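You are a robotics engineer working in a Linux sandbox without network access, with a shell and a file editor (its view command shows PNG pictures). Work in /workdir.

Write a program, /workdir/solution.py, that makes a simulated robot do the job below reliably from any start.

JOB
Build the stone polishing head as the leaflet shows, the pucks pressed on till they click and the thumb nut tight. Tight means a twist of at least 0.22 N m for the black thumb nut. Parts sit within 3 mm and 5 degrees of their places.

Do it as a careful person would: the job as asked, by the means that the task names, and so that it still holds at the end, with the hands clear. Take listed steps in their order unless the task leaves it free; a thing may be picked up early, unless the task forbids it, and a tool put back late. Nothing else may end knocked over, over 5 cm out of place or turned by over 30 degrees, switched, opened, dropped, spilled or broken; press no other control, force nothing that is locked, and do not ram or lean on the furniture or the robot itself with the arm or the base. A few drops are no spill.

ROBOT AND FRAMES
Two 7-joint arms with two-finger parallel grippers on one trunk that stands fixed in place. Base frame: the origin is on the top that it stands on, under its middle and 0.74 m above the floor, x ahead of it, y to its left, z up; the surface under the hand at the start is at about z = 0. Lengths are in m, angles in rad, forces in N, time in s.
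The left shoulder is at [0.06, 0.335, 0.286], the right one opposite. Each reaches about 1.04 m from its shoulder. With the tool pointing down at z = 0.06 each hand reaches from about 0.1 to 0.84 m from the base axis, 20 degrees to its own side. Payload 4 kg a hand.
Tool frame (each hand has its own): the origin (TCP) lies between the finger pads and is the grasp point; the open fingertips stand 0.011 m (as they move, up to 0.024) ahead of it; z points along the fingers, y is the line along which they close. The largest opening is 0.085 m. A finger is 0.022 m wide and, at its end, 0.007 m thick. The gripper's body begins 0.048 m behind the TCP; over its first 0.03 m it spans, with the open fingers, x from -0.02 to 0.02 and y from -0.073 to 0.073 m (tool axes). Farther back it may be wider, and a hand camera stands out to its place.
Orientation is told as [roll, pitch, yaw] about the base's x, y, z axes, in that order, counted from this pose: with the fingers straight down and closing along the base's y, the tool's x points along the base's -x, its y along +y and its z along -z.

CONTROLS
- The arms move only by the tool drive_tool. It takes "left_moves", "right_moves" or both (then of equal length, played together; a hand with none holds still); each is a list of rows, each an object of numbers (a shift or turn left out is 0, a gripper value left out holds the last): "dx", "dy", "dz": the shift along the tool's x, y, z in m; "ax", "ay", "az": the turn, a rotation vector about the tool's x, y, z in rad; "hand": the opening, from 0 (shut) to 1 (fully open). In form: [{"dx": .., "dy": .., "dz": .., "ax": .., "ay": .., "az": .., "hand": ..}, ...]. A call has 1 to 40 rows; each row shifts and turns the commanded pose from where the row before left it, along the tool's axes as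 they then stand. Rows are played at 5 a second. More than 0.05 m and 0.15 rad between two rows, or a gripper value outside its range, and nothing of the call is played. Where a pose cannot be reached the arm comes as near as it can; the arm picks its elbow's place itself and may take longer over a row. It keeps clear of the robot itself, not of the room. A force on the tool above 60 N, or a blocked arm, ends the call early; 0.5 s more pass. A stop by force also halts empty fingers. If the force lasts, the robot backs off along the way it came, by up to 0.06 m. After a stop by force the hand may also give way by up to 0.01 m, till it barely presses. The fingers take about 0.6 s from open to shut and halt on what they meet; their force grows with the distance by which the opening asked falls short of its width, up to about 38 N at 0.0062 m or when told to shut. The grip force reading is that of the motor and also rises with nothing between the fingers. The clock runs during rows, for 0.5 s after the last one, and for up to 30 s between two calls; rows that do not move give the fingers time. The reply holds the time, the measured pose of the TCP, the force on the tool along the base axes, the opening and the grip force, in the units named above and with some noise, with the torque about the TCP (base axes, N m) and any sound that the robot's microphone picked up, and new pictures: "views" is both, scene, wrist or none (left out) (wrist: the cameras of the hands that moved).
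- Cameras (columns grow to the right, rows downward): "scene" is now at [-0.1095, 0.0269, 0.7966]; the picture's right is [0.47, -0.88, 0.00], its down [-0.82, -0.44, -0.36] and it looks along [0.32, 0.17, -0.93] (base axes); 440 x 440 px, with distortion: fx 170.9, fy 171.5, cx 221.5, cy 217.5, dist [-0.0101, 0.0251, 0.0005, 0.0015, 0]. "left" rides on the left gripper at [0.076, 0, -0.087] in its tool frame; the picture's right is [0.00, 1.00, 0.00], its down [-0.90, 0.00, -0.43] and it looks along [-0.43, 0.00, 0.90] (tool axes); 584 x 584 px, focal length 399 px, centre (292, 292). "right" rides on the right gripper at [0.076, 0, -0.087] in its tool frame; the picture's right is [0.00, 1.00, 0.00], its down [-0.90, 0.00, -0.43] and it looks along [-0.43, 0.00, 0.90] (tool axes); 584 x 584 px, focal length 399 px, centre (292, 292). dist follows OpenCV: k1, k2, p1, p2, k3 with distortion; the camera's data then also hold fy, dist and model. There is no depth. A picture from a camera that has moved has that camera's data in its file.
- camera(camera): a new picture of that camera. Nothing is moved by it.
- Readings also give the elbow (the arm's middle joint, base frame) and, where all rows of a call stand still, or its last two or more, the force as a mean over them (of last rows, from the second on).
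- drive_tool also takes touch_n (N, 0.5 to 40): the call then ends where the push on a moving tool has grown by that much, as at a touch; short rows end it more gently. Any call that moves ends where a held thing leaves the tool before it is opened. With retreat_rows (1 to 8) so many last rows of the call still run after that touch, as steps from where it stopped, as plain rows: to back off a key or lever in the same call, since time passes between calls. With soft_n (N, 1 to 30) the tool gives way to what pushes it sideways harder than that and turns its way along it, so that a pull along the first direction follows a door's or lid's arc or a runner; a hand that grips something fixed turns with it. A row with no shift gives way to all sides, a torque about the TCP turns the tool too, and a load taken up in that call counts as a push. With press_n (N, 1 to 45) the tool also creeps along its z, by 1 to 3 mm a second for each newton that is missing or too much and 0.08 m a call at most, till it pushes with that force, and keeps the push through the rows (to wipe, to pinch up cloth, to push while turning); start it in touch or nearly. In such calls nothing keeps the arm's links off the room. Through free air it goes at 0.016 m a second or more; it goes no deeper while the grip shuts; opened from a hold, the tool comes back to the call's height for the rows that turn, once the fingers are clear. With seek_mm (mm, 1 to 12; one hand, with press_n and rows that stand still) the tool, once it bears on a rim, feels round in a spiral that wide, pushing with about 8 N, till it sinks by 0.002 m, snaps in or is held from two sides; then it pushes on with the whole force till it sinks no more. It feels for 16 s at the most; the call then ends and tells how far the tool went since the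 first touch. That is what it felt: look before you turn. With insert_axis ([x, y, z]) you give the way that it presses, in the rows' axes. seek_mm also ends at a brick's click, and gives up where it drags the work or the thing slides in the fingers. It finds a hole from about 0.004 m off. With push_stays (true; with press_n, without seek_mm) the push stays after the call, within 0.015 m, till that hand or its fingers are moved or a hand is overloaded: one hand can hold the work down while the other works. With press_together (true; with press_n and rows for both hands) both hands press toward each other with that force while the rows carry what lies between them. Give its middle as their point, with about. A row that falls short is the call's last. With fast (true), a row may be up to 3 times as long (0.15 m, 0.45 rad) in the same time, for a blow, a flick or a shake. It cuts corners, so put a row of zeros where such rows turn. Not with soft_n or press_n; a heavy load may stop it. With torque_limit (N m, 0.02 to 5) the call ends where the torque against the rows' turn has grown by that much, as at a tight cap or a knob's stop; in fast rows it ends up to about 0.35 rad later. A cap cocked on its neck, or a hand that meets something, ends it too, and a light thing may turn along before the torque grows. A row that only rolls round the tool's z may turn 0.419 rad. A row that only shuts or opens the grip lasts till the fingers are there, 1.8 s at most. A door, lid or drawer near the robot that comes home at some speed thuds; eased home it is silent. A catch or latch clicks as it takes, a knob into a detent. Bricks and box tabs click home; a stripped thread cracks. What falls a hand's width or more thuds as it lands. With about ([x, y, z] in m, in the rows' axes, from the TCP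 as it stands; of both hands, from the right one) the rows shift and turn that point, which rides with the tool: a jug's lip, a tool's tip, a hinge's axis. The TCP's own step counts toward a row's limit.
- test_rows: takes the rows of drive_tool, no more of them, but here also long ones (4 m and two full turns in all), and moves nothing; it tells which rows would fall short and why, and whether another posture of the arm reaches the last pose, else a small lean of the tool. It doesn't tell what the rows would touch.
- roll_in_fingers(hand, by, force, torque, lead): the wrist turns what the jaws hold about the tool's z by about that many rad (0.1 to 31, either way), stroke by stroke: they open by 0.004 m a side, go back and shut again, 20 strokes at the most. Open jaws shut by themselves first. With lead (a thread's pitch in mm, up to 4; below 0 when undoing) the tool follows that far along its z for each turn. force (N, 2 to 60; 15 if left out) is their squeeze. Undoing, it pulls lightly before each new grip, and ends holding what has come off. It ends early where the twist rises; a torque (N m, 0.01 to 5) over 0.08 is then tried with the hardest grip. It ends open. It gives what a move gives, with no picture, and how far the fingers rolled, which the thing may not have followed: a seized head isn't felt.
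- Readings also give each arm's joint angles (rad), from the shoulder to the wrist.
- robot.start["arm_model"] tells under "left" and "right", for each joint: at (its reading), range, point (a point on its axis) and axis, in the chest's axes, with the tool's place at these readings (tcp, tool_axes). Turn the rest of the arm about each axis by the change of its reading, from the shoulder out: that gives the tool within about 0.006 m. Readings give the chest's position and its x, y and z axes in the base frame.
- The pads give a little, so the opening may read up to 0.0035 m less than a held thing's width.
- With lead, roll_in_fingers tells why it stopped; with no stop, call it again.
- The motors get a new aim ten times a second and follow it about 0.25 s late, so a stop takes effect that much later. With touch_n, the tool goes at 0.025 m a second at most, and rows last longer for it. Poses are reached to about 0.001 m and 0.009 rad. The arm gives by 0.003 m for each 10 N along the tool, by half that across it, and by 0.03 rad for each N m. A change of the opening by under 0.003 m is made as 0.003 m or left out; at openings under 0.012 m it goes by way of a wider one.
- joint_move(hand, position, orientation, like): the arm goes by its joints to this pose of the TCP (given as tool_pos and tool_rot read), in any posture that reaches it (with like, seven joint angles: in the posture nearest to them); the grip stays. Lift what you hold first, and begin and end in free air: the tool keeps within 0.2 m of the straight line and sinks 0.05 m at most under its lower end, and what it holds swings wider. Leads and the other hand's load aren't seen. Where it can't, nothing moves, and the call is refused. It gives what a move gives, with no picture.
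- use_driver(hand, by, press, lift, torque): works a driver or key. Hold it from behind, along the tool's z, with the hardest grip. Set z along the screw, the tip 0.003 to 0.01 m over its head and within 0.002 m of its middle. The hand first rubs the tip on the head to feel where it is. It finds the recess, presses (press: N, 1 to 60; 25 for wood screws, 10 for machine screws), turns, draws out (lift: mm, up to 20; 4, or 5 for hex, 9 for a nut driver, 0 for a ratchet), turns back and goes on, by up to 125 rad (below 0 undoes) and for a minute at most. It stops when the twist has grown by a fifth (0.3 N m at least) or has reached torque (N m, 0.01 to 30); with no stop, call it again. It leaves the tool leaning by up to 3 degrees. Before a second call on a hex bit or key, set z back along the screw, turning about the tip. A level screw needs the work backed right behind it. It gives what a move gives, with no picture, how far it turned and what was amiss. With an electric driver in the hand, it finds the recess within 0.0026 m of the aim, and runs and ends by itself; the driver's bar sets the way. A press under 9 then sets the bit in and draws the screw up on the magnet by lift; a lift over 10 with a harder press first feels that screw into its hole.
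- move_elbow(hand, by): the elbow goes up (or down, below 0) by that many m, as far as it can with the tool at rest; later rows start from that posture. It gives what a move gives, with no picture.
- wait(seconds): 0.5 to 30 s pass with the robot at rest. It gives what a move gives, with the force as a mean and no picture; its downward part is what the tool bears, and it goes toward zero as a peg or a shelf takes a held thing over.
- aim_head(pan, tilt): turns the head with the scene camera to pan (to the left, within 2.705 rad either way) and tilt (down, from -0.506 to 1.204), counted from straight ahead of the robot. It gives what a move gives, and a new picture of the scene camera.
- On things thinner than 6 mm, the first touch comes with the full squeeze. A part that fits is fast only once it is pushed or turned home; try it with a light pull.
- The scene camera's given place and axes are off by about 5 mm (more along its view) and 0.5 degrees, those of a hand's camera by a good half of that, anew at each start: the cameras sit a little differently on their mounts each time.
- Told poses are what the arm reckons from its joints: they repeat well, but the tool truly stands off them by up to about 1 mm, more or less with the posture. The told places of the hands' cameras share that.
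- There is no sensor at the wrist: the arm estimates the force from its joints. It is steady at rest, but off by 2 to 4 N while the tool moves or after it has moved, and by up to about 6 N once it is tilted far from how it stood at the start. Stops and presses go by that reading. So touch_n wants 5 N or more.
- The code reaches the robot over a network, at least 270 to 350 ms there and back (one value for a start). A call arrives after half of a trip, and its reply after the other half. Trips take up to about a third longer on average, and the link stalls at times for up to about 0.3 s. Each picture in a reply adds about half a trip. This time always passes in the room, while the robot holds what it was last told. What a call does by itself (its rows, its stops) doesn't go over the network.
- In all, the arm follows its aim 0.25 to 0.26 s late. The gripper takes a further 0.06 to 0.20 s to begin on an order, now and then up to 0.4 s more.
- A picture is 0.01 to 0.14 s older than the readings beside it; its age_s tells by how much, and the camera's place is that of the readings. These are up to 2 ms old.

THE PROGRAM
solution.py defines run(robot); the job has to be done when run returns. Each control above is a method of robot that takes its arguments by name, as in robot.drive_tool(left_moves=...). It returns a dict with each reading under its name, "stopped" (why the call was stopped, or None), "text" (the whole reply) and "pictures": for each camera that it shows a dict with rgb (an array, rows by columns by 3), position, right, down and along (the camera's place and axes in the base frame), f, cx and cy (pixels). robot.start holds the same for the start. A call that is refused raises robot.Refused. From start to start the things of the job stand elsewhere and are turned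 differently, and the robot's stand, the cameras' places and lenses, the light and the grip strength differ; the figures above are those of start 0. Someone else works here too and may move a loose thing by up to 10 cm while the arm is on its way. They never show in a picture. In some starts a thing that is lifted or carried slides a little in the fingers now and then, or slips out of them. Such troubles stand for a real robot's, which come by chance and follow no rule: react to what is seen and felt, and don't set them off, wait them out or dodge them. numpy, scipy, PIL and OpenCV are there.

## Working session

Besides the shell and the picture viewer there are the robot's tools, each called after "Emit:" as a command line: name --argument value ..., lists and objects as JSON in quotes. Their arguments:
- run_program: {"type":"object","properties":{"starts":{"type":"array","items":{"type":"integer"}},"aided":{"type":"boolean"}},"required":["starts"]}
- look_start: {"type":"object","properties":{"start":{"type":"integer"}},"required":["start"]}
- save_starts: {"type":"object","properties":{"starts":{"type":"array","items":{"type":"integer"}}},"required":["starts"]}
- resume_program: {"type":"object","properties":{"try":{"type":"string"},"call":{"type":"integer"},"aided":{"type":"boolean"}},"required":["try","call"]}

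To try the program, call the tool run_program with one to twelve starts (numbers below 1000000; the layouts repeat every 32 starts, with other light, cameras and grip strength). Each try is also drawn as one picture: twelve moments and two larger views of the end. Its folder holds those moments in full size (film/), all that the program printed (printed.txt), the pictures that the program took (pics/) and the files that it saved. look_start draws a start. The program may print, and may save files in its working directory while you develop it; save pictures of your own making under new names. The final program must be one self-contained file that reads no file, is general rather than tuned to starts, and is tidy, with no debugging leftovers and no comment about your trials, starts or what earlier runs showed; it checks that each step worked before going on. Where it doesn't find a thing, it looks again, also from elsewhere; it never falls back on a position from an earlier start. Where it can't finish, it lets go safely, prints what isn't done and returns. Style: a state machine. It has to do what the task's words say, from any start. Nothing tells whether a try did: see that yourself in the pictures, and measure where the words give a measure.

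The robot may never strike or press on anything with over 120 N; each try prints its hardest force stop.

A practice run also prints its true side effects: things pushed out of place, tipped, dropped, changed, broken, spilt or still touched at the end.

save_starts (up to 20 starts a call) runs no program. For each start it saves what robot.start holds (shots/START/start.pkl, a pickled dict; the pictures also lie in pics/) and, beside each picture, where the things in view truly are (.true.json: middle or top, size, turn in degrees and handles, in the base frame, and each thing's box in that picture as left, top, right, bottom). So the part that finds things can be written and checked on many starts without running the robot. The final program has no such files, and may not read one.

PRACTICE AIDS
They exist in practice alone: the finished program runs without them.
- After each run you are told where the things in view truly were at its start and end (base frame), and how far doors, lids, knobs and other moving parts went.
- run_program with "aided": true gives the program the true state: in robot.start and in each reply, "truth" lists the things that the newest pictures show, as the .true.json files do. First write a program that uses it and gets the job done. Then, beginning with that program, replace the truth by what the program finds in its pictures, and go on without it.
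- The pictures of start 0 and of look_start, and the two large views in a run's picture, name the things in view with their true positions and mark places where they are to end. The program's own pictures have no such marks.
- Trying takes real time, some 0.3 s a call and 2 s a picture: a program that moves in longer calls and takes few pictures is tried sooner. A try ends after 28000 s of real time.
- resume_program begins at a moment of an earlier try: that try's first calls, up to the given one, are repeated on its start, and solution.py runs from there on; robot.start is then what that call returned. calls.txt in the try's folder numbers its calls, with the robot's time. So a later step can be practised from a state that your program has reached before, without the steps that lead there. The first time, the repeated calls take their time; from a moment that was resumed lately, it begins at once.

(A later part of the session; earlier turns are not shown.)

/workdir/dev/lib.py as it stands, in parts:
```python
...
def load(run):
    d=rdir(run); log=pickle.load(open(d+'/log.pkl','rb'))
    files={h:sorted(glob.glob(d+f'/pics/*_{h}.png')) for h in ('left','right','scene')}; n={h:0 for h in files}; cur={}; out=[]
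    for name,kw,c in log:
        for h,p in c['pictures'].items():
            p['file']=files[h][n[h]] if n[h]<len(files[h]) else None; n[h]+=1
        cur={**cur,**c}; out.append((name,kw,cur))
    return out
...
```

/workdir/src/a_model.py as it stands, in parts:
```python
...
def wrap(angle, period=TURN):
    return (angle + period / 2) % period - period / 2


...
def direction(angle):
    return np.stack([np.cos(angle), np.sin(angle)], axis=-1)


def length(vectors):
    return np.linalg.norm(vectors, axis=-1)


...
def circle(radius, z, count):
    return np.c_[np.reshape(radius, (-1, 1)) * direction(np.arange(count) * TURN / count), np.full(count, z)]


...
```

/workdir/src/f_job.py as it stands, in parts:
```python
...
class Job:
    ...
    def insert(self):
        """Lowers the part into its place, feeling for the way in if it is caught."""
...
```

Emit:
run_program --starts '[129,132,133,134,135,139,141,147,149,151]'

```text
start 129: the program ran to its end; ended at 1062 s after 472 calls; force stops 0; side effects: none; picture: runs/024_start129/film.png
truly, at the start (base frame, m): drive disc middle [0.295, 0.564, 0.022], turned -91.0 degrees; red cushion ring middle [0.518, 0.181, 0.005], turned -79.0 degrees; red cushion ring middle [0.374, 0.394, 0.005], turned -16.0 degrees; red cushion ring middle [0.156, 0.375, 0.005], turned -66.0 degrees; blue brush block middle [0.324, 0.23, 0.017], turned -137.0 degrees; blue brush block middle [0.154, 0.219, 0.017], turned 9.0 degrees; blue brush block middle [0.359, 0.072, 0.017], turned -149.0 degrees; brass clamp washer middle [0.057, 0.443, 0.005], turned 46.0 degrees; yellow splash ring middle [0.31, 0.837, 0.014], turned 13.0 degrees; green polishing puck middle [0.52, 0.323, 0.011],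 turned -168.0 degrees; green polishing puck middle [0.297, 0.37, 0.011], turned -72.0 degrees; green polishing puck middle [0.438, 0.298, 0.011], turned 72.0 degrees; black thumb nut middle [0.114, 0.062, 0.008], turned -95.0 degrees; blue lens middle [0.314, -0.075, 0.013], turned -90.0 degrees; white reflector middle [0.242, -0.075, 0.015], turned -90.0 degrees; parts rest middle [0.242, -0.075, 0.005], turned -90.0 degrees
truly, at the end (base frame, m): drive disc middle [0.295, 0.563, 0.022], turned -91.0 degrees; red cushion ring middle [0.261, 0.625, 0.023], turned -29.0 degrees; red cushion ring middle [0.259, 0.503, 0.023], turned -26.0 degrees; blue brush block middle [0.321, 0.516, 0.035], turned -62.0 degrees; blue brush block middle [0.323, 0.61, 0.035], turned 59.0 degrees; blue brush block middle [0.241, 0.564, 0.035], turned 180.0 degrees; brass clamp washer middle [0.294, 0.563, 0.028], turned -14.0 degrees; yellow splash ring middle [0.294, 0.564, 0.021], turned 2.0 degrees; green polishing puck middle [0.365, 0.563, 0.039], turned -130.0 degrees; green polishing puck middle [0.259, 0.503, 0.039], turned -43.0 degrees; green polishing puck middle [0.26, 0.624, 0.039], turned 131.0 degrees; black thumb nut middle [0.295, 0.563, 0.041], turned 78.0 degrees
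approach: there is no room for this hold on the washer
The polishing head is built.

start 132: the program ran to its end; ended at 1015 s after 448 calls; force stops 0; side effects: none; picture: runs/024_start132/film.png
truly, at the start (base frame, m): drive disc middle [0.335, 0.373, 0.022], turned 98.0 degrees; red cushion ring middle [0.153, -0.036, 0.005], turned -126.0 degrees; red cushion ring middle [0.045, 0.149, 0.005], turned -92.0 degrees; red cushion ring middle [0.119, 0.117, 0.005], turned 126.0 degrees; blue brush block middle [0.358, 0.196, 0.017], turned 127.0 degrees; blue brush block middle [0.226, 0.114, 0.017], turned -74.0 degrees; blue brush block middle [0.485, -0.059, 0.017], turned 119.0 degrees; brass clamp washer middle [0.253, -0.036, 0.005], turned 143.0 degrees; yellow splash ring middle [0.332, 0.625, 0.014], turned 93.0 degrees; green polishing puck middle [0.156, 0.3, 0.011], turned -24.0 degrees; green polishing puck middle [0.433, 0.095, 0.011], turned -108.0 degrees; green polishing puck middle [0.334, 0.102, 0.011], turned -167.0 degrees; black thumb nut middle [0.4, -0.003, 0.008], turned -66.0 degrees; polishing head leaflet middle [0.622, 0.222, 0.133], turned -78.0 degrees
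truly, at the end (base frame, m): drive disc middle [0.336, 0.374, 0.022], turned 98.0 degrees; red cushion ring middle [0.266, 0.364, 0.023], turned -135.0 degrees; blue brush block middle [0.315, 0.325, 0.035], turned -112.0 degrees; blue brush block middle [0.39, 0.381, 0.035], turned 8.0 degrees; blue brush block middle [0.302, 0.418, 0.035], turned 128.0 degrees; brass clamp washer middle [0.336, 0.374, 0.028], turned -130.0 degrees; yellow splash ring middle [0.335, 0.374, 0.021], turned 70.0 degrees; green polishing puck middle [0.266, 0.365, 0.039], turned 32.0 degrees; green polishing puck middle [0.378, 0.319, 0.039], turned -91.0 degrees; green polishing puck middle [0.362, 0.439, 0.039], turned -95.0 degrees; black thumb nut middle [0.336, 0.374, 0.041], turned -3.0 degrees
approach: the puck is not where it was
The polishing head is built.

start 133: the program ran to its end; ended at 1041 s after 455 calls; force stops 0; side effects: none; picture: runs/024_start133/film.png
truly, at the start (base frame, m): drive disc middle [0.51, 0.05, 0.022], turned 94.0 degrees; red cushion ring middle [0.259, 0.127, 0.005], turned 45.0 degrees; red cushion ring middle [0.256, -0.065, 0.005], turned -4.0 degrees; red cushion ring middle [0.092, 0.047, 0.005], turned 7.0 degrees; blue brush block middle [0.235, 0.013, 0.017], turned -160.0 degrees; blue brush block middle [0.137, -0.045, 0.017], turned -142.0 degrees; blue brush block middle [0.222, 0.218, 0.017], turned -33.0 degrees; brass clamp washer middle [0.333, 0.037, 0.005], turned -17.0 degrees; yellow splash ring middle [0.795, 0.068, 0.014], turned -113.0 degrees; green polishing puck middle [0.348, 0.277, 0.011], turned -67.0 degrees; green polishing puck middle [0.034, 0.234, 0.011], turned -32.0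 degrees; green polishing puck middle [0.025, -0.12, 0.011], turned 42.0 degrees; black thumb nut middle [0.153, -0.119, 0.008], turned -139.0 degrees; polishing head leaflet middle [0.533, -0.285, 0.133], turned 178.0 degrees
truly, at the end (base frame, m): drive disc middle [0.511, 0.05, 0.022], turned 94.0 degrees; red cushion ring middle [0.55, -0.009, 0.023], turned -20.0 degrees; red cushion ring middle [0.441, 0.045, 0.023], turned -20.0 degrees; blue brush block middle [0.48, 0.095, 0.035], turned 124.0 degrees; blue brush block middle [0.566, 0.053, 0.035], turned 4.0 degrees; blue brush block middle [0.487, 0.001, 0.035], turned -116.0 degrees; brass clamp washer middle [0.512, 0.05, 0.028], turned -33.0 degrees; yellow splash ring middle [0.511, 0.049, 0.021], turned -157.0 degrees; green polishing puck middle [0.55, -0.009, 0.039], turned 38.0 degrees; green polishing puck middle [0.542, 0.112, 0.039], turned 23.0 degrees; green polishing puck middle [0.441, 0.045, 0.039], turned 26.0 degrees; black thumb nut middle [0.511, 0.05, 0.041], turned -146.0 degrees
approach: the puck is not where it was
The polishing head is built.

start 134: the program ran to its end; ended at 1387 s after 697 calls; force stops 0; side effects: none; picture: runs/024_start134/film.png
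truly, at the start (base frame, m): drive disc middle [0.232, 0.386, 0.022], turned -90.0 degrees; red cushion ring middle [0.482, 0.157, 0.005], turned -107.0 degrees; red cushion ring middle [0.105, 0.009, 0.005], turned -55.0 degrees; red cushion ring middle [0.204, 0.106, 0.005], turned -73.0 degrees; blue brush block middle [0.107, 0.202, 0.017], turned 65.0 degrees; blue brush block middle [0.377, 0.137, 0.017], turned -125.0 degrees; blue brush block middle [0.408, 0.329, 0.017], turned 93.0 degrees; brass clamp washer middle [0.169, -0.122, 0.005], turned 52.0 degrees; yellow splash ring middle [0.303, 0.652, 0.014], turned 0.0 degrees; green polishing puck middle [0.209, 0.201, 0.011], turned -66.0 degrees; green polishing puck middle [0.288, 0.01, 0.011], turned -30.0 degrees; green polishing puck middle [0.472, -0.034, 0.011], turned 18.0 degrees; black thumb nut middle [0.351, -0.129, 0.008], turned -20.0 degrees; polishing head leaflet middle [0.551, 0.423, 0.133], turned -94.0 degrees
truly, at the end (base frame, m): drive disc middle [0.231, 0.387, 0.022], turned -90.0 degrees; red cushion ring middle [0.197, 0.325, 0.023], turned -169.0 degrees; red cushion ring middle [0.196, 0.447, 0.023], turned 15.0 degrees; blue brush block middle [0.178, 0.387, 0.035], turned -180.0 degrees; blue brush block middle [0.259, 0.339, 0.035], turned -60.0 degrees; blue brush block middle [0.258, 0.434, 0.035], turned 60.0 degrees; brass clamp washer middle [0.231, 0.386, 0.028], turned 153.0 degrees; yellow splash ring middle [0.232, 0.386, 0.021], turned 38.0 degrees; green polishing puck middle [0.196, 0.447, 0.039], turned 17.0 degrees; green polishing puck middle [0.197, 0.326, 0.039], turned -107.0 degrees; green polishing puck middle [0.301, 0.387, 0.039], turned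 68.0 degrees; black thumb nut middle [0.231, 0.387, 0.041], turned 54.0 degrees
carry: stopped in row 4 (right hand): the held thing left the tool; the commanded pose is now the measured one
carry: stopped in row 5 (right hand): the held thing left the tool; the commanded pose is now the measured one
carry: stopped in row 3 (left hand): the held thing left the tool; the commanded pose is now the measured one
approach: the brush block lies otherwise than it seemed
carry: stopped in row 3 (left hand): the held thing left the tool; the commanded pose is now the measured one
insert: the splash ring did not go in
The polishing head is built.

start 135: the program ran to its end; ended at 996 s after 464 calls; force stops 0; side effects: none; picture: runs/024_start135/film.png
truly, at the start (base frame, m): drive disc middle [0.34, 0.583, 0.022], turned 179.0 degrees; red cushion ring middle [0.348, 0.212, 0.005], turned -167.0 degrees; red cushion ring middle [0.565, 0.185, 0.005], turned -114.0 degrees; red cushion ring middle [0.089, 0.237, 0.005], turned 149.0 degrees; blue brush block middle [0.235, 0.174, 0.017], turned -99.0 degrees; blue brush block middle [0.415, 0.39, 0.017], turned -47.0 degrees; brass clamp washer middle [0.129, 0.072, 0.005], turned 44.0 degrees; yellow splash ring middle [0.293, 0.833, 0.014], turned 95.0 degrees; green polishing puck middle [0.303, 0.372, 0.011], turned 153.0 degrees; green polishing puck middle [0.475, 0.166, 0.011], turned -46.0 degrees; green polishing puck middle [0.317, 0.055, 0.011], turned 82.0 degrees; black thumb nut middle [0.261, 0.254, 0.008], turned -79.0 degrees; polishing head leaflet middle [0.65, 0.553, 0.133], turned -81.0 degrees; blue lens middle [0.364, -0.125, 0.013], turned -90.0 degrees; white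 reflector middle [0.292, -0.125, 0.015], turned -90.0 degrees; parts rest middle [0.292, -0.125, 0.005], turned -90.0 degrees
truly, at the end (base frame, m): drive disc middle [0.341, 0.583, 0.022], turned 179.0 degrees; red cushion ring middle [0.401, 0.617, 0.023], turned -118.0 degrees; red cushion ring middle [0.339, 0.513, 0.023], turned -166.0 degrees; blue brush block middle [0.293, 0.557, 0.035], turned -152.0 degrees; blue brush block middle [0.388, 0.554, 0.035], turned -31.0 degrees; blue brush block middle [0.342, 0.637, 0.035], turned 89.0 degrees; brass clamp washer middle [0.341, 0.583, 0.028], turned 172.0 degrees; yellow splash ring middle [0.341, 0.583, 0.021], turned 74.0 degrees; green polishing puck middle [0.339, 0.513, 0.039], turned 172.0 degrees; green polishing puck middle [0.402, 0.617, 0.039], turned 14.0 degrees; green polishing puck middle [0.281, 0.619, 0.039], turned -179.0 degrees; black thumb nut middle [0.341, 0.583, 0.041], turned 6.0 degrees
The polishing head is built.

start 139: the program ran to its end; ended at 1235 s after 547 calls; force stops 0; side effects: none; picture: runs/024_start139/film.png
truly, at the start (base frame, m): drive disc middle [0.244, 0.584, 0.022], turned -93.0 degrees; red cushion ring middle [-0.055, 0.382, 0.005], turned 86.0 degrees; red cushion ring middle [0.281, 0.425, 0.005], turned -88.0 degrees; red cushion ring middle [0.119, 0.213, 0.005], turned 23.0 degrees; blue brush block middle [0.359, 0.34, 0.017], turned -84.0 degrees; blue brush block middle [0.296, 0.138, 0.017], turned -79.0 degrees; blue brush block middle [0.328, 0.238, 0.017], turned -153.0 degrees; brass clamp washer middle [0.002, 0.467, 0.005], turned 61.0 degrees; yellow splash ring middle [0.189, 0.885, 0.014],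 turned 39.0 degrees; green polishing puck middle [0.23, 0.275, 0.011], turned 13.0 degrees; green polishing puck middle [0.211, 0.135, 0.011], turned -178.0 degrees; black thumb nut middle [0.257, 0.057, 0.008], turned -87.0 degrees; polishing head leaflet middle [0.576, 0.525, 0.133], turned -93.0 degrees; blue lens middle [0.314, -0.075, 0.013], turned -90.0 degrees; white reflector middle [0.242, -0.075, 0.015], turned -90.0 degrees; parts rest middle [0.242, -0.075, 0.005], turned -90.0 degrees
truly, at the end (base frame, m): drive disc middle [0.243, 0.584, 0.022], turned -93.0 degrees; red cushion ring middle [0.205, 0.525, 0.023], turned -49.0 degrees; red cushion ring middle [0.212, 0.646, 0.023], turned -180.0 degrees; blue brush block middle [0.268, 0.535, 0.035], turned -64.0 degrees; blue brush block middle [0.273, 0.629, 0.035], turned 58.0 degrees; blue brush block middle [0.189, 0.586, 0.035], turned 177.0 degrees; brass clamp washer middle [0.242, 0.584, 0.028], turned -1.0 degrees; yellow splash ring middle [0.243, 0.583, 0.021], turned -3.0 degrees; green polishing puck middle [0.211, 0.646, 0.039], turned 100.0 degrees; green polishing puck middle [0.313, 0.58, 0.039], turned -81.0 degrees; green polishing puck middle [0.205, 0.525, 0.039], turned 28.0 degrees; black thumb nut middle [0.243, 0.584, 0.041], turned 37.0 degrees
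carry: stopped in row 8 (left hand): the held thing left the tool; the commanded pose is now the measured one
approach: the puck is not where it was
carry: stopped in row 3 (left hand): the held thing left the tool; the commanded pose is now the measured one
The polishing head is built.

start 141: the program ran to its end; ended at 1154 s after 523 calls; force stops 0; side effects: none; picture: runs/024_start141/film.png
truly, at the start (base frame, m): drive disc middle [0.333, 0.648, 0.022], turned -18.0 degrees; red cushion ring middle [0.357, 0.191, 0.005], turned -145.0 degrees; red cushion ring middle [0.389, 0.121, 0.005], turned 92.0 degrees; red cushion ring middle [0.171, 0.238, 0.005], turned 63.0 degrees; blue brush block middle [0.485, 0.443, 0.017], turned -96.0 degrees; blue brush block middle [0.244, 0.443, 0.017], turned 84.0 degrees; blue brush block middle [0.477, 0.25, 0.017], turned 124.0 degrees; brass clamp washer middle [0.213, 0.341, 0.005], turned 71.0 degrees; yellow splash ring middle [0.302, 0.956, 0.014], turned -76.0 degrees; green polishing puck middle [0.016, 0.24, 0.011], turned 159.0 degrees; green polishing puck middle [0.343, 0.321, 0.011], turned -176.0 degrees; black thumb nut middle [0.428, 0.358, 0.008], turned 80.0 degrees; blue lens middle [0.364, -0.025, 0.013], turned -90.0 degrees; white reflector middle [0.292, -0.025, 0.015], turned -90.0 degrees; parts rest middle [0.292, -0.025, 0.005], turned -90.0 degrees; green lamp board middle [0.22, -0.025, 0.012], turned -90.0 degrees
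truly, at the end (base frame, m): drive disc middle [0.333, 0.648, 0.022], turned -18.0 degrees; red cushion ring middle [0.354, 0.715, 0.023], turned -43.0 degrees; red cushion ring middle [0.264, 0.634, 0.023], turned 105.0 degrees; blue brush block middle [0.386, 0.66, 0.035], turned 11.0 degrees; blue brush block middle [0.296, 0.689, 0.035], turned 132.0 degrees; blue brush block middle [0.316, 0.596, 0.035], turned -108.0 degrees; brass clamp washer middle [0.332, 0.648, 0.028], turned 103.0 degrees; yellow splash ring middle [0.333, 0.648, 0.021], turned -123.0 degrees; green polishing puck middle [0.264, 0.633, 0.039], turned -79.0 degrees; green polishing puck middle [0.354, 0.715, 0.039], turned -122.0 degrees; green polishing puck middle [0.38, 0.596, 0.039], turned -29.0 degrees; black thumb nut middle [0.333, 0.648, 0.041], turned 134.0 degrees
approach: the washer is not where it was
approach: the washer is not where it was
The polishing head is built.

start 147: the program ran to its end; ended at 1014 s after 463 calls; force stops 0; side effects: none; picture: runs/024_start147/film.png
truly, at the start (base frame, m): drive disc middle [0.247, 0.522, 0.022], turned -94.0 degrees; red cushion ring middle [0.042, 0.496, 0.005], turned 171.0 degrees; red cushion ring middle [0.338, 0.317, 0.005], turned 150.0 degrees; red cushion ring middle [0.173, 0.328, 0.005], turned -104.0 degrees; blue brush block middle [0.48, 0.259, 0.017], turned -159.0 degrees; blue brush block middle [0.449, 0.12, 0.017], turned 11.0 degrees; blue brush block middle [0.152, 0.26, 0.017], turned 179.0 degrees; brass clamp washer middle [0.188, 0.083, 0.005], turned -128.0 degrees; yellow splash ring middle [0.307, 0.853, 0.014], turned -75.0 degrees; green polishing puck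 middle [0.429, 0.52, 0.011], turned 39.0 degrees; green polishing puck middle [0.22, 0.173, 0.011], turned 95.0 degrees; green polishing puck middle [0.254, 0.275, 0.011], turned -28.0 degrees; black thumb nut middle [0.344, 0.166, 0.008], turned 35.0 degrees; polishing head leaflet middle [0.607, 0.534, 0.133], turned -84.0 degrees; blue lens middle [0.314, -0.125, 0.013], turned -90.0 degrees; white reflector middle [0.242, -0.125, 0.015], turned -90.0 degrees
truly, at the end (base frame, m): drive disc middle [0.248, 0.523, 0.022], turned -94.0 degrees; red cushion ring middle [0.209, 0.464, 0.023], turned 118.0 degrees; red cushion ring middle [0.217, 0.586, 0.023], turned 33.0 degrees; blue brush block middle [0.272, 0.474, 0.035], turned -64.0 degrees; blue brush block middle [0.279, 0.568, 0.035], turned 56.0 degrees; blue brush block middle [0.193, 0.527, 0.035], turned 176.0 degrees; brass clamp washer middle [0.248, 0.523, 0.028], turned -12.0 degrees; yellow splash ring middle [0.247, 0.523, 0.021], turned -68.0 degrees; green polishing puck middle [0.318, 0.518, 0.039], turned 45.0 degrees; green polishing puck middle [0.217, 0.586, 0.039], turned -169.0 degrees; green polishing puck middle [0.209, 0.465, 0.039], turned 38.0 degrees; black thumb nut middle [0.248, 0.523, 0.041], turned 144.0 degrees
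The polishing head is built.

start 149: the program ran to its end; ended at 1277 s after 564 calls; force stops 0; side effects: none; picture: runs/024_start149/film.png
truly, at the start (base frame, m): drive disc middle [0.249, 0.459, 0.022], turned -88.0 degrees; red cushion ring middle [0.413, 0.073, 0.005], turned 74.0 degrees; red cushion ring middle [0.152, 0.121, 0.005], turned -27.0 degrees; blue brush block middle [0.287, 0.277, 0.017], turned -165.0 degrees; blue brush block middle [0.054, 0.172, 0.017], turned 61.0 degrees; blue brush block middle [0.395, 0.209, 0.017], turned -143.0 degrees; brass clamp washer middle [-0.028, 0.164, 0.005], turned 97.0 degrees; yellow splash ring middle [0.175, 0.751, 0.014], turned -164.0 degrees; green polishing puck middle [0.414, 0.331, 0.011], turned 73.0 degrees; green polishing puck middle [0.253, 0.046, 0.011], turned 172.0 degrees; green polishing puck middle [-0.037, 0.325, 0.011], turned -116.0 degrees; black thumb nut middle [0.192, 0.237, 0.008], turned -173.0 degrees; polishing head leaflet middle [0.587, 0.538, 0.133], turned -96.0 degrees; blue lens middle [0.314, -0.175, 0.013], turned -90.0 degrees; white reflector middle [0.242, -0.175, 0.015], turned -90.0 degrees; parts rest middle [0.242, -0.175, 0.005], turned -90.0 degrees
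truly, at the end (base frame, m): drive disc middle [0.325, 0.473, 0.022], turned -88.0 degrees; red cushion ring middle [0.292, 0.41, 0.023], turned 106.0 degrees; red cushion ring middle [0.287, 0.532, 0.023], turned 138.0 degrees; red cushion ring middle [0.395, 0.475, 0.023], turned 66.0 degrees; blue brush block middle [0.355, 0.426, 0.035], turned -58.0 degrees; blue brush block middle [0.351, 0.521, 0.035], turned 61.0 degrees; blue brush block middle [0.271, 0.471, 0.035], turned -178.0 degrees; brass clamp washer middle [0.326, 0.473, 0.028], turned -61.0 degrees; yellow splash ring middle [0.326, 0.473, 0.021], turned 108.0 degrees; green polishing puck middle [0.395, 0.475, 0.039], turned 88.0 degrees; green polishing puck middle [0.288, 0.532, 0.039], turned -86.0 degrees; green polishing puck middle [0.292, 0.411, 0.039], turned 119.0 degrees; black thumb nut middle [0.325, 0.473, 0.041], turned 28.0 degrees
align: the drive disc is not where it was
carry: stopped in row 13 (left hand): the held thing left the tool; the commanded pose is now the measured one
The polishing head is built.

start 151: the program ran to its end; ended at 981 s after 458 calls; force stops 0; side effects: none; picture: runs/024_start151/film.png
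truly, at the start (base frame, m): drive disc middle [0.354, 0.474, 0.022], turned -94.0 degrees; red cushion ring middle [0.165, 0.16, 0.005], turned 101.0 degrees; red cushion ring middle [0.158, 0.315, 0.005], turned 137.0 degrees; red cushion ring middle [0.387, 0.24, 0.005], turned 166.0 degrees; blue brush block middle [0.465, 0.299, 0.017], turned -86.0 degrees; blue brush block middle [0.435, 0.014, 0.017], turned 106.0 degrees; blue brush block middle [0.458, 0.151, 0.017], turned -157.0 degrees; brass clamp washer middle [0.309, 0.233, 0.005], turned 8.0 degrees; yellow splash ring middle [0.242, 0.764, 0.014], turned 91.0 degrees; green polishing puck middle [0.041, 0.158, 0.011], turned -72.0 degrees; green polishing puck middle [0.332, 0.084, 0.011], turned -98.0 degrees; green polishing puck middle [0.351, 0.314, 0.011], turned 0.0 degrees; black thumb nut middle [0.205, -0.003, 0.008], turned -145.0 degrees; polishing head leaflet middle [0.636, 0.428, 0.133], turned -91.0 degrees; blue lens middle [0.364, -0.175, 0.013], turned -90.0 degrees; white reflector middle [0.292, -0.175, 0.015], turned -90.0 degrees
truly, at the end (base frame, m): drive disc middle [0.354, 0.473, 0.022], turned -94.0 degrees; red cushion ring middle [0.423, 0.468, 0.023], turned -170.0 degrees; red cushion ring middle [0.315, 0.416, 0.023], turned -69.0 degrees; red cushion ring middle [0.323, 0.537, 0.023], turned -149.0 degrees; blue brush block middle [0.384, 0.518, 0.035], turned 56.0 degrees; blue brush block middle [0.3, 0.478, 0.035], turned 176.0 degrees; blue brush block middle [0.377, 0.425, 0.035], turned -64.0 degrees; brass clamp washer middle [0.355, 0.474, 0.028], turned 81.0 degrees; yellow splash ring middle [0.354, 0.473, 0.021], turned 59.0 degrees; green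 polishing puck middle [0.314, 0.416, 0.039], turned 13.0 degrees; green polishing puck middle [0.324, 0.537, 0.039], turned -22.0 degrees; green polishing puck middle [0.424, 0.468, 0.039], turned -3.0 degrees; black thumb nut middle [0.354, 0.473, 0.041], turned -63.0 degrees
carry: stopped in row 3 (left hand): the held thing left the tool; the commanded pose is now the measured one
The polishing head is built.
```

```bash
cd /workdir && ls runs/024_start129 runs/024_start129/film && head -5 runs/024_start129/calls.txt && tail -3 runs/024_start129/calls.txt && cat dev/verify.py && cat dev/harness.py
```

```text
runs/024_start129:
calls.txt
film
film.png
pics
printed.txt
solution.py

runs/024_start129/film:
00_0s.png
01_39s.png
02_90s.png
03_125s.png
04_183s.png
05_255s.png
06_354s.png
07_497s.png
08_687s.png
09_810s.png
10_946s.png
11_1062s.png
1 1.9 s drive_tool
2 3.1 s drive_tool
3 5.4 s joint_move
4 8.4 s joint_move
5 9.4 s drive_tool
470 1055.9 s drive_tool
471 1058.2 s drive_tool
472 1062.2 s joint_move
"""verify.py RUNID...: end places against the sites, clicks, nut twist, from the aided logs"""
from lib import *
import re
for a in sys.argv[1:]:
  for d in sorted(glob.glob(f'/workdir/runs/{int(a):03d}_start*')):
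    run=f"{a}:{d.split('start')[1]}"; L=load(run);E=events(run); ST=[e for e in E if e[0]=='state']
    last=[r for _,_,r in L if r['pictures']][-1]; T=true_places(last); out=''
    if T:
        disc=[p for k,p,t in T if k is S.DISC][0]; worst=0;ang=0;n=0
        for k,p,t in T:
            if k is S.DISC: continue
            e,s=min((S.length((disc@s.site)[:3,3]-p[:3,3]),i) for i,s in enumerate(S.STEPS) if s.kind is k); worst=max(worst,e); n+=1
            ang=max(ang,t,abs(np.degrees(S.wrap(S.yaw_of(disc@S.STEPS[s].site)-S.yaw_of(p))))*(k is S.BRUSH))
        out=f'{n} seen, worst {worst*1e3:.1f} mm {ang:.0f} deg'
    heard=[l for _,_,r in L for l in r.get('text','').splitlines() if 'heard' in l]
    clicks=sum('snap' in l or 'click' in l for l in heard); other=[l[:60] for l in heard if not('snap' in l or 'click' in l)]
    i0=[e[1] for e in ST if e[2]=='screw']; i1=[e[1] for e in ST if e[1]>i0[-1]][0] if i0 else 0
    tw=[]
    for i in range(i0[-1] if i0 else 0,i1):
        if 'torque_limit' in L[i][1] and L[i][2]['stopped']:
            h='left' if 'left_moves' in L[i][1] else 'right'; tw.append(round(L[i+1][2][h+'_torque'][2]-L[i+2][2][h+'_torque'][2],2))
    F=max(S.length(np.array(r[h+'_ft_force'])) for _,_,r in L for h in('left','right'))
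    print(run,out,'clicks',clicks,'twists',tw,'screw calls',i1-(i0[-1] if i0 else 0),'maxF %.0f'%F,other)
import pickle as _pickle, time as _time, traceback as _tb
_plain_run=run
_EV=[]
class _Spy:
    def __init__(s,robot):
        s._r=robot; s.start=robot.start; s.Refused=robot.Refused; s._log=[]; s._keep('start',{},robot.start)
    def _keep(s,name,kw,r):
        c={k:v for k,v in r.items() if k!='pictures'}
        c['pictures']={n:{k:v for k,v in p.items() if k!='rgb'} for n,p in (r.get('pictures') or {}).items()}
        s._log.append((name,kw,c))
    def __getattr__(s,name):
        f=getattr(s._r,name)
        def g(**kw):
            r=f(**kw); s._keep(name,kw,r); return r
        return g
def _snap(job):
    t=job.table; p=job.plan
    return dict(arm=job.arm and job.arm.name, held=job.held, disc=t.disc, things=[(x.kind.name,x.place,x.worth) for x in t.things],
        leaflets=t.leaflets, outline=t.outline, mounts={a.name:a.mount for a in t.arms}, tones={a.name:a.tone for a in t.arms},
        todo=[[i for i,y in enumerate(STEPS) if y is x][0] for x in job.todo],
        plan=p and dict(cost=p.cost,arm=p.arm.name,kind=p.thing.kind.name,place=p.thing.place,hold=p.hold,pick=p.pick,put=p.put,
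                        step=None if p.step is None else [i for i,y in enumerate(STEPS) if y is p.step][0]))
def _trace(name):
    f=getattr(Job,name)
    def g(self):
        _EV.append(('state',len(SPY._log),name,_snap(self)))
        try: return f(self)
        except Setback as e:
            _EV.append(('setback',len(SPY._log),name,str(e))); raise
    g.__name__=name; setattr(Job,name,g)
_src=[n for n in Job.__dict__]
for _n in _src[_src.index('survey'):]:
    if callable(Job.__dict__[_n]) and not _n.startswith('_'): _trace(_n)
_fit=fit
def fit(view,shape,place,span,sigma,clear=None):
    r=_fit(view,shape,place,span,sigma,clear)
    import sys as _s
    _EV.append(('fit',len(SPY._log),_s._getframe(1).f_code.co_name,(r.share,difference(place,r.place)))); return r
def run(robot):
    global SPY
    SPY=spy=_Spy(robot); t=_time.process_time()
    try: _plain_run(spy)
    except Exception: print(_tb.format_exc()[-1200:])
    finally:
        _pickle.dump(spy._log,open('log.pkl','wb')); _pickle.dump(_EV,open('ev.pkl','wb'))
        print('calls',len(spy._log),'pics',sum(len(c['pictures']) for _,_,c in spy._log),'cpu %.0f'%(_time.process_time()-t))
```

View /workdir/runs/024_start134/film.png

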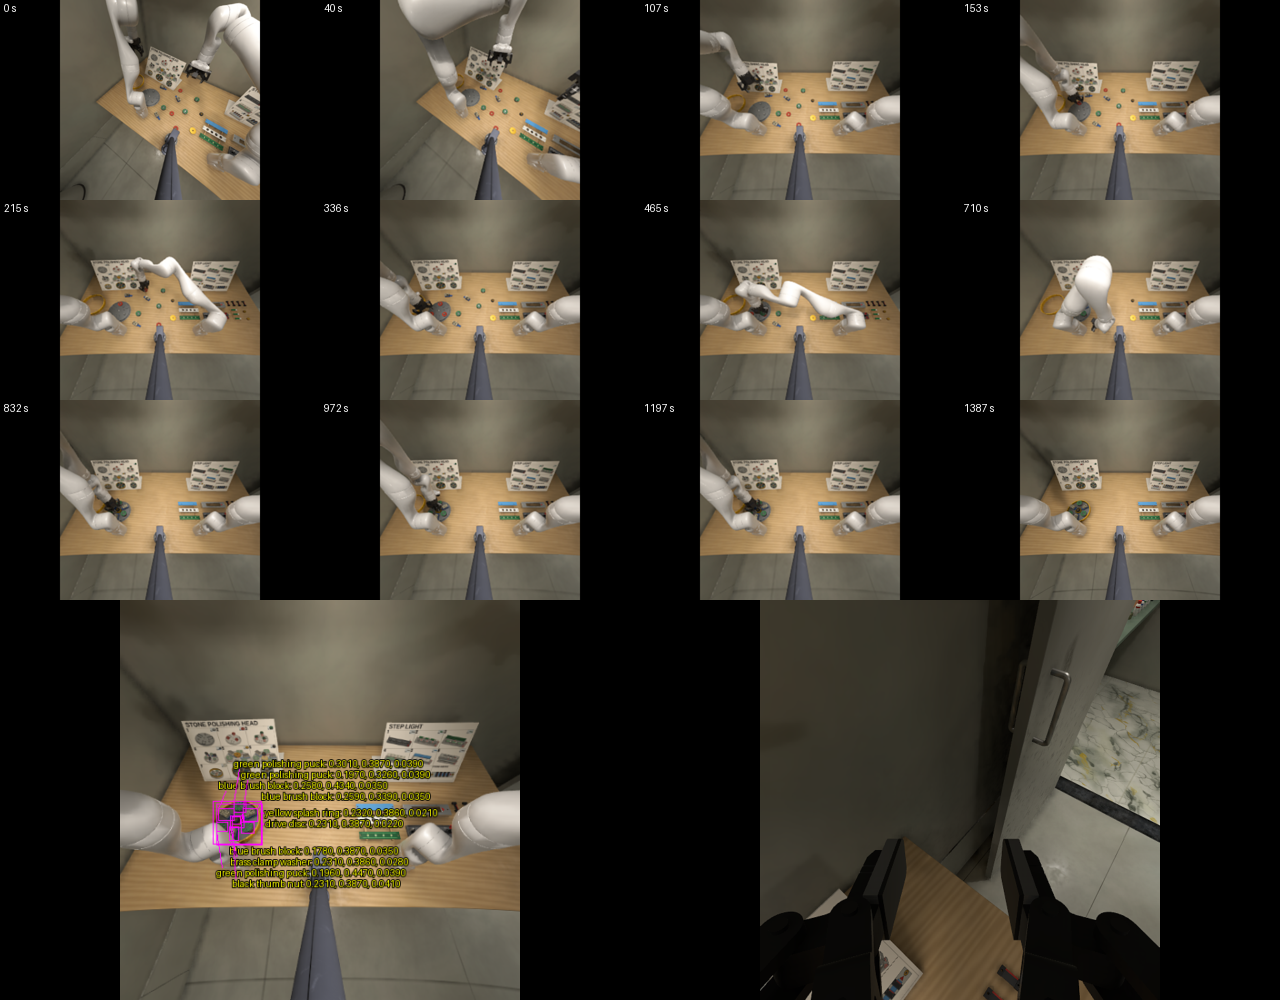

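```bash
cd /workdir && ls runs/024_start129/pics | head -4 && ls runs/024_start129/pics | tail -4 && cat > dev/lastpics.py <<'E'
import glob,sys,os
from PIL import Image,ImageDraw
ims=[]
for d in sorted(glob.glob(f'/workdir/runs/{int(sys.argv[1]):03d}_start*')):
    ps=sorted(p for p in glob.glob(d+'/pics/*.png') if 'scene' not in p)
    im=Image.open(ps[-1]).convert('RGB').resize((390,390)); ImageDraw.Draw(im).text((4,4),d.split('start')[1],fill=(255,255,0)); ims.append(im)
W=4;H=(len(ims)+W-1)//W
M=Image.new('RGB',(390*W,390*H))
for i,im in enumerate(ims): M.paste(im,(390*(i%W),390*(i//W)))
M.save('/workdir/dev/m.png')
E
python3 dev/lastpics.py 24
```

```text
000_left.json
000_left.png
000_right.json
000_right.png
511_left.json
511_left.png
518_left.json
518_left.png
```

View /workdir/dev/m.png

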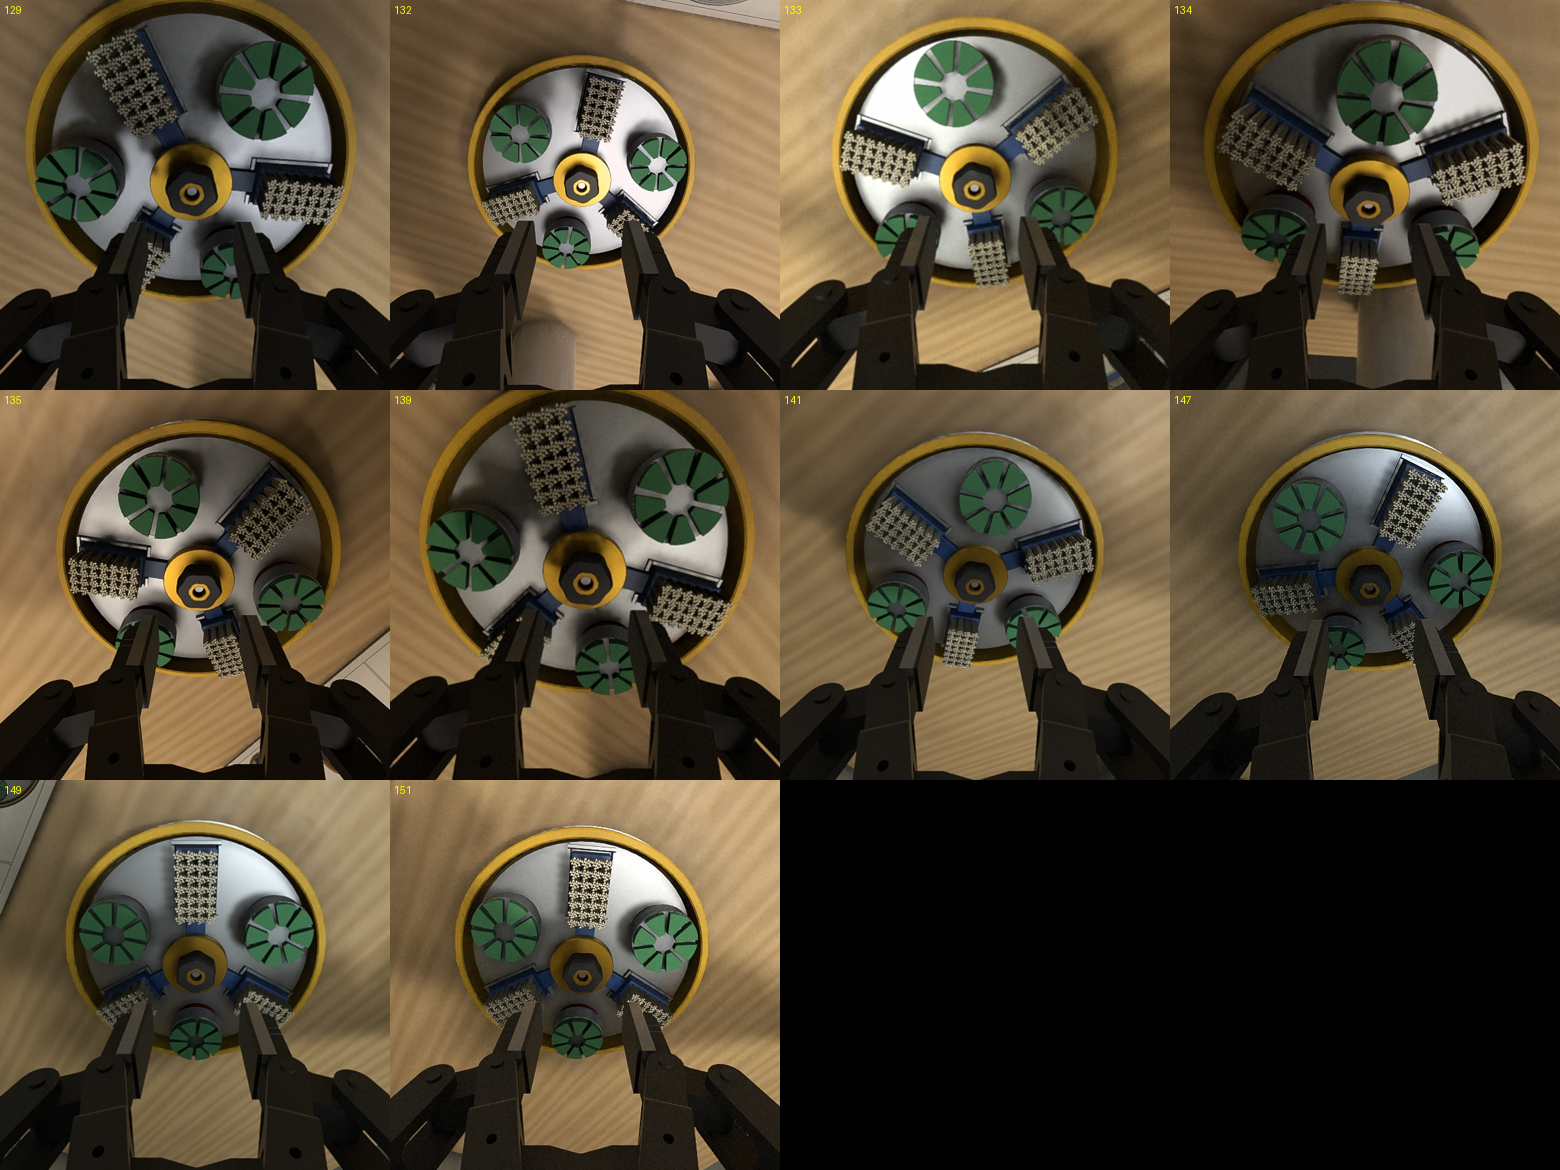

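```bash
cd /workdir/dev && cat > endcheck.py <<'E'
import sys,glob,json,numpy as np
from PIL import Image,ImageDraw
sys.path.insert(0,'/workdir'); import solution as S
# disc(x,y,yaw); pucks; brushes(x,y,yaw); washer; nut; splash  (true end places, mm / deg)
T={
129:((295,563,-91),[(365,563),(259,503),(260,624)],[(321,516,-62),(323,610,59),(241,564,180)],(294,563),(295,563),(294,564)),
132:((336,374,98),[(266,365),(378,319),(362,439)],[(315,325,-112),(390,381,8),(302,418,128)],(336,374),(336,374),(335,374)),
133:((511,50,94),[(550,-9),(542,112),(441,45)],[(480,95,124),(566,53,4),(487,1,-116)],(512,50),(511,50),(511,49)),
134:((231,387,-90),[(196,447),(197,326),(301,387)],[(178,387,-180),(259,339,-60),(258,434,60)],(231,386),(231,387),(232,386)),
135:((341,583,179),[(339,513),(402,617),(281,619)],[(293,557,-152),(388,554,-31),(342,637,89)],(341,583),(341,583),(341,583)),
139:((243,584,-93),[(211,646),(313,580),(205,525)],[(268,535,-64),(273,629,58),(189,586,177)],(242,584),(243,584),(243,583)),
141:((333,648,-18),[(264,633),(354,715),(380,596)],[(386,660,11),(296,689,132),(316,596,-108)],(332,648),(333,648),(333,648)),
147:((248,523,-94),[(318,518),(217,586),(209,465)],[(272,474,-64),(279,568,56),(193,527,176)],(248,523),(248,523),(247,523)),
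149:((325,473,-88),[(395,475),(288,532),(292,411)],[(355,426,-58),(351,521,61),(271,471,-178)],(326,473),(325,473),(326,473)),
151:((354,473,-94),[(314,416),(324,537),(424,468)],[(384,518,56),(300,478,176),(377,425,-64)],(355,474),(354,473),(354,473)),
}
ims=[]
for n,(d,P,B,w,nu,sp) in T.items():
    c=np.array(d[:2]); a=np.radians(d[2]+90)
    pegs=c+70*S.direction(a+np.arange(3)*S.TURN/3); pa=a+(np.arange(3)+.5)*S.TURN/3; pk=c+54.5*S.direction(pa)
    e=[S.length(pegs-p).min() for p in P]+[S.length(pk-b[:2]).min() for b in B]+[S.length(c-x) for x in(w,nu,sp)]
    ang=max(abs(np.degrees(S.wrap(pa-np.radians(b[2])))).min() for b in B)
    best=(0,None)
    for p in sorted(glob.glob(f'/workdir/runs/024_start{n}/pics/*.png')):
        if 'scene' in p: continue
        j=json.load(open(p[:-3]+'json')); rgb=np.array(Image.open(p).convert('RGB')).astype(float)
        R=np.column_stack([j[k] for k in('right','down','along')]); sh=[]
        for g in pegs:
            l=(S.circle(.015,.028,16)+[*g/1e3,0]-j['position'])@R
            px=np.rint(l[:,:2]/l[:,2:]*j['f']+[j['cx'],j['cy']]).astype(int); ok=(l[:,2]>0)&((px>=0)&(px<584)).all(1)
            v=rgb[px[ok,1],px[ok,0]]; sh.append((v[:,0]>1.9*v[:,1]+5).sum()/16)
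        if min(sh)>best[0]: best=(min(sh),p)
    print(n,'worst %.1f mm %.0f deg'%(max(e),ang),'red on all three pegs',best[0],best[1] and best[1][-13:])
    im=Image.open(best[1]).convert('RGB').resize((300,300)); ImageDraw.Draw(im).text((4,4),str(n),fill=(255,255,0)); ims.append(im)
M=Image.new('RGB',(1500,600))
for i,im in enumerate(ims): M.paste(im,(300*(i%5),300*(i//5)))
M.save('m.png')
E
python3 endcheck.py
```

```text
129 worst 1.4 mm 1 deg red on all three pegs 0.5 /135_left.png
132 worst 1.6 mm 0 deg red on all three pegs 0.8125 155_right.png
133 worst 1.0 mm 0 deg red on all three pegs 0.4375 130_right.png
134 worst 1.5 mm 0 deg red on all three pegs 0.1875 /162_left.png
135 worst 1.0 mm 1 deg red on all three pegs 0.5 /157_left.png
139 worst 1.0 mm 1 deg red on all three pegs 0.4375 /239_left.png
141 worst 1.0 mm 1 deg red on all three pegs 0.5 /177_left.png
147 worst 1.0 mm 0 deg red on all three pegs 0.4375 /188_left.png
149 worst 1.4 mm 1 deg red on all three pegs 0.4375 /196_left.png
151 worst 1.4 mm 0 deg red on all three pegs 0.5 /162_left.png
```

View /workdir/dev/m.png

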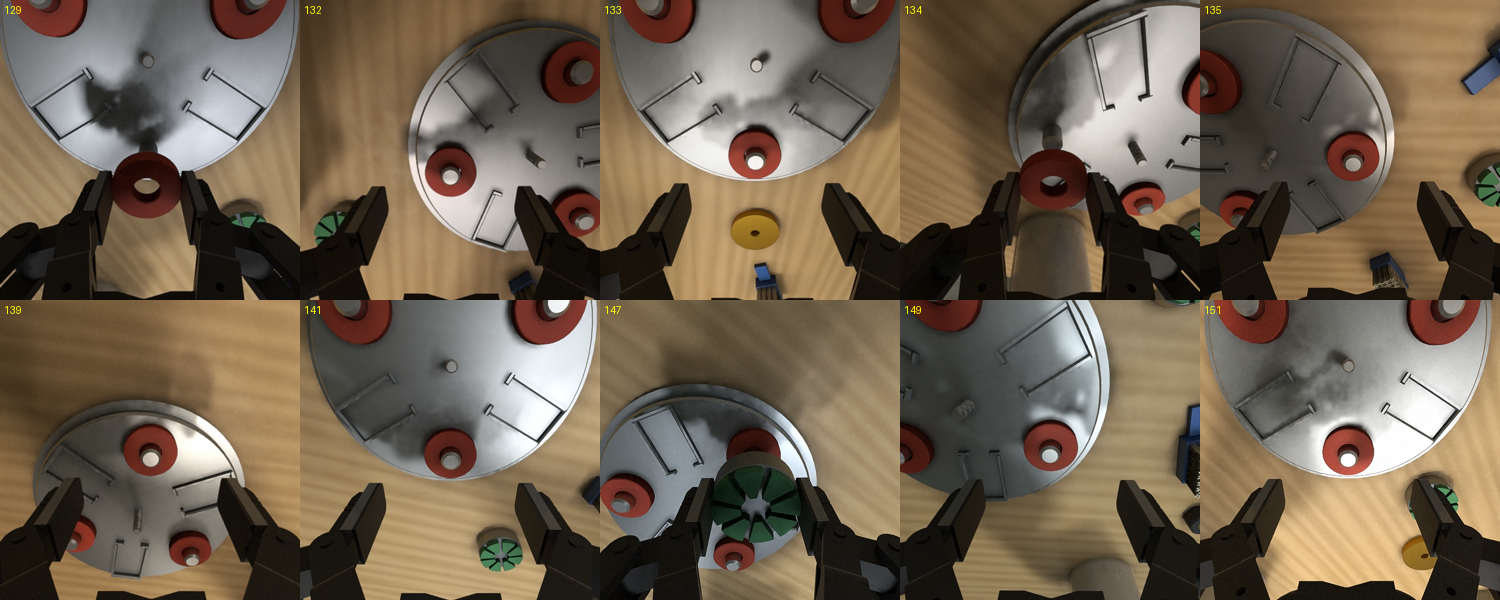

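```bash
cd /workdir/dev && cat > strip.py <<'E'
import sys,glob,os
from PIL import Image,ImageDraw
ims=[]
for a in sys.argv[1:]:
    r,s,lo,n=a.split(':')
    ps=[p for p in sorted(glob.glob(f'/workdir/runs/{int(r):03d}_start{s}/pics/*.png'),key=lambda p:int(os.path.basename(p).split('_')[0])) if 'scene' not in p and int(os.path.basename(p).split('_')[0])>=int(lo)][:int(n)]
    for p in ps:
        im=Image.open(p).convert('RGB').resize((260,260)); ImageDraw.Draw(im).text((4,4),s+' '+os.path.basename(p),fill=(255,255,0)); ims.append(im)
W=6;M=Image.new('RGB',(260*W,260*((len(ims)+W-1)//W)))
for i,im in enumerate(ims): M.paste(im,(260*(i%W),260*(i//W)))
M.save('/workdir/dev/m.png')
E
python3 strip.py 24:129:136:3 24:134:163:3 24:141:385:18
```

```text
(no output)
```

View /workdir/dev/m.png

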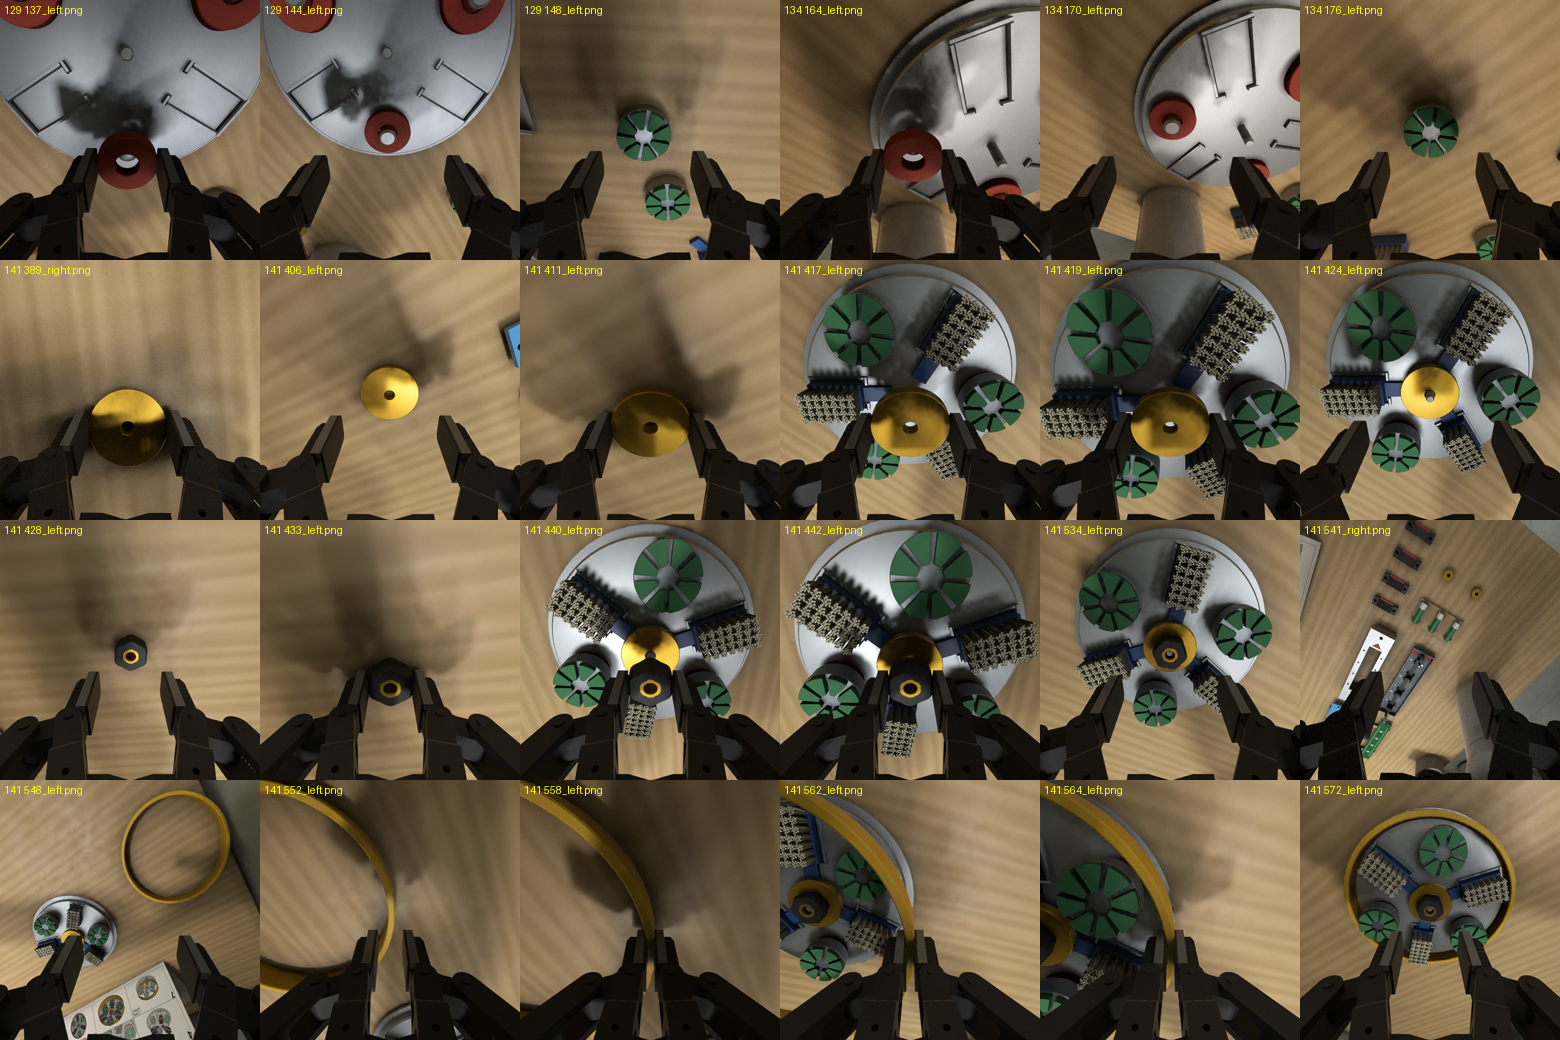

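```bash
cd /workdir/dev && python3 strip.py 24:141:345:12
```

```text
(no output)
```

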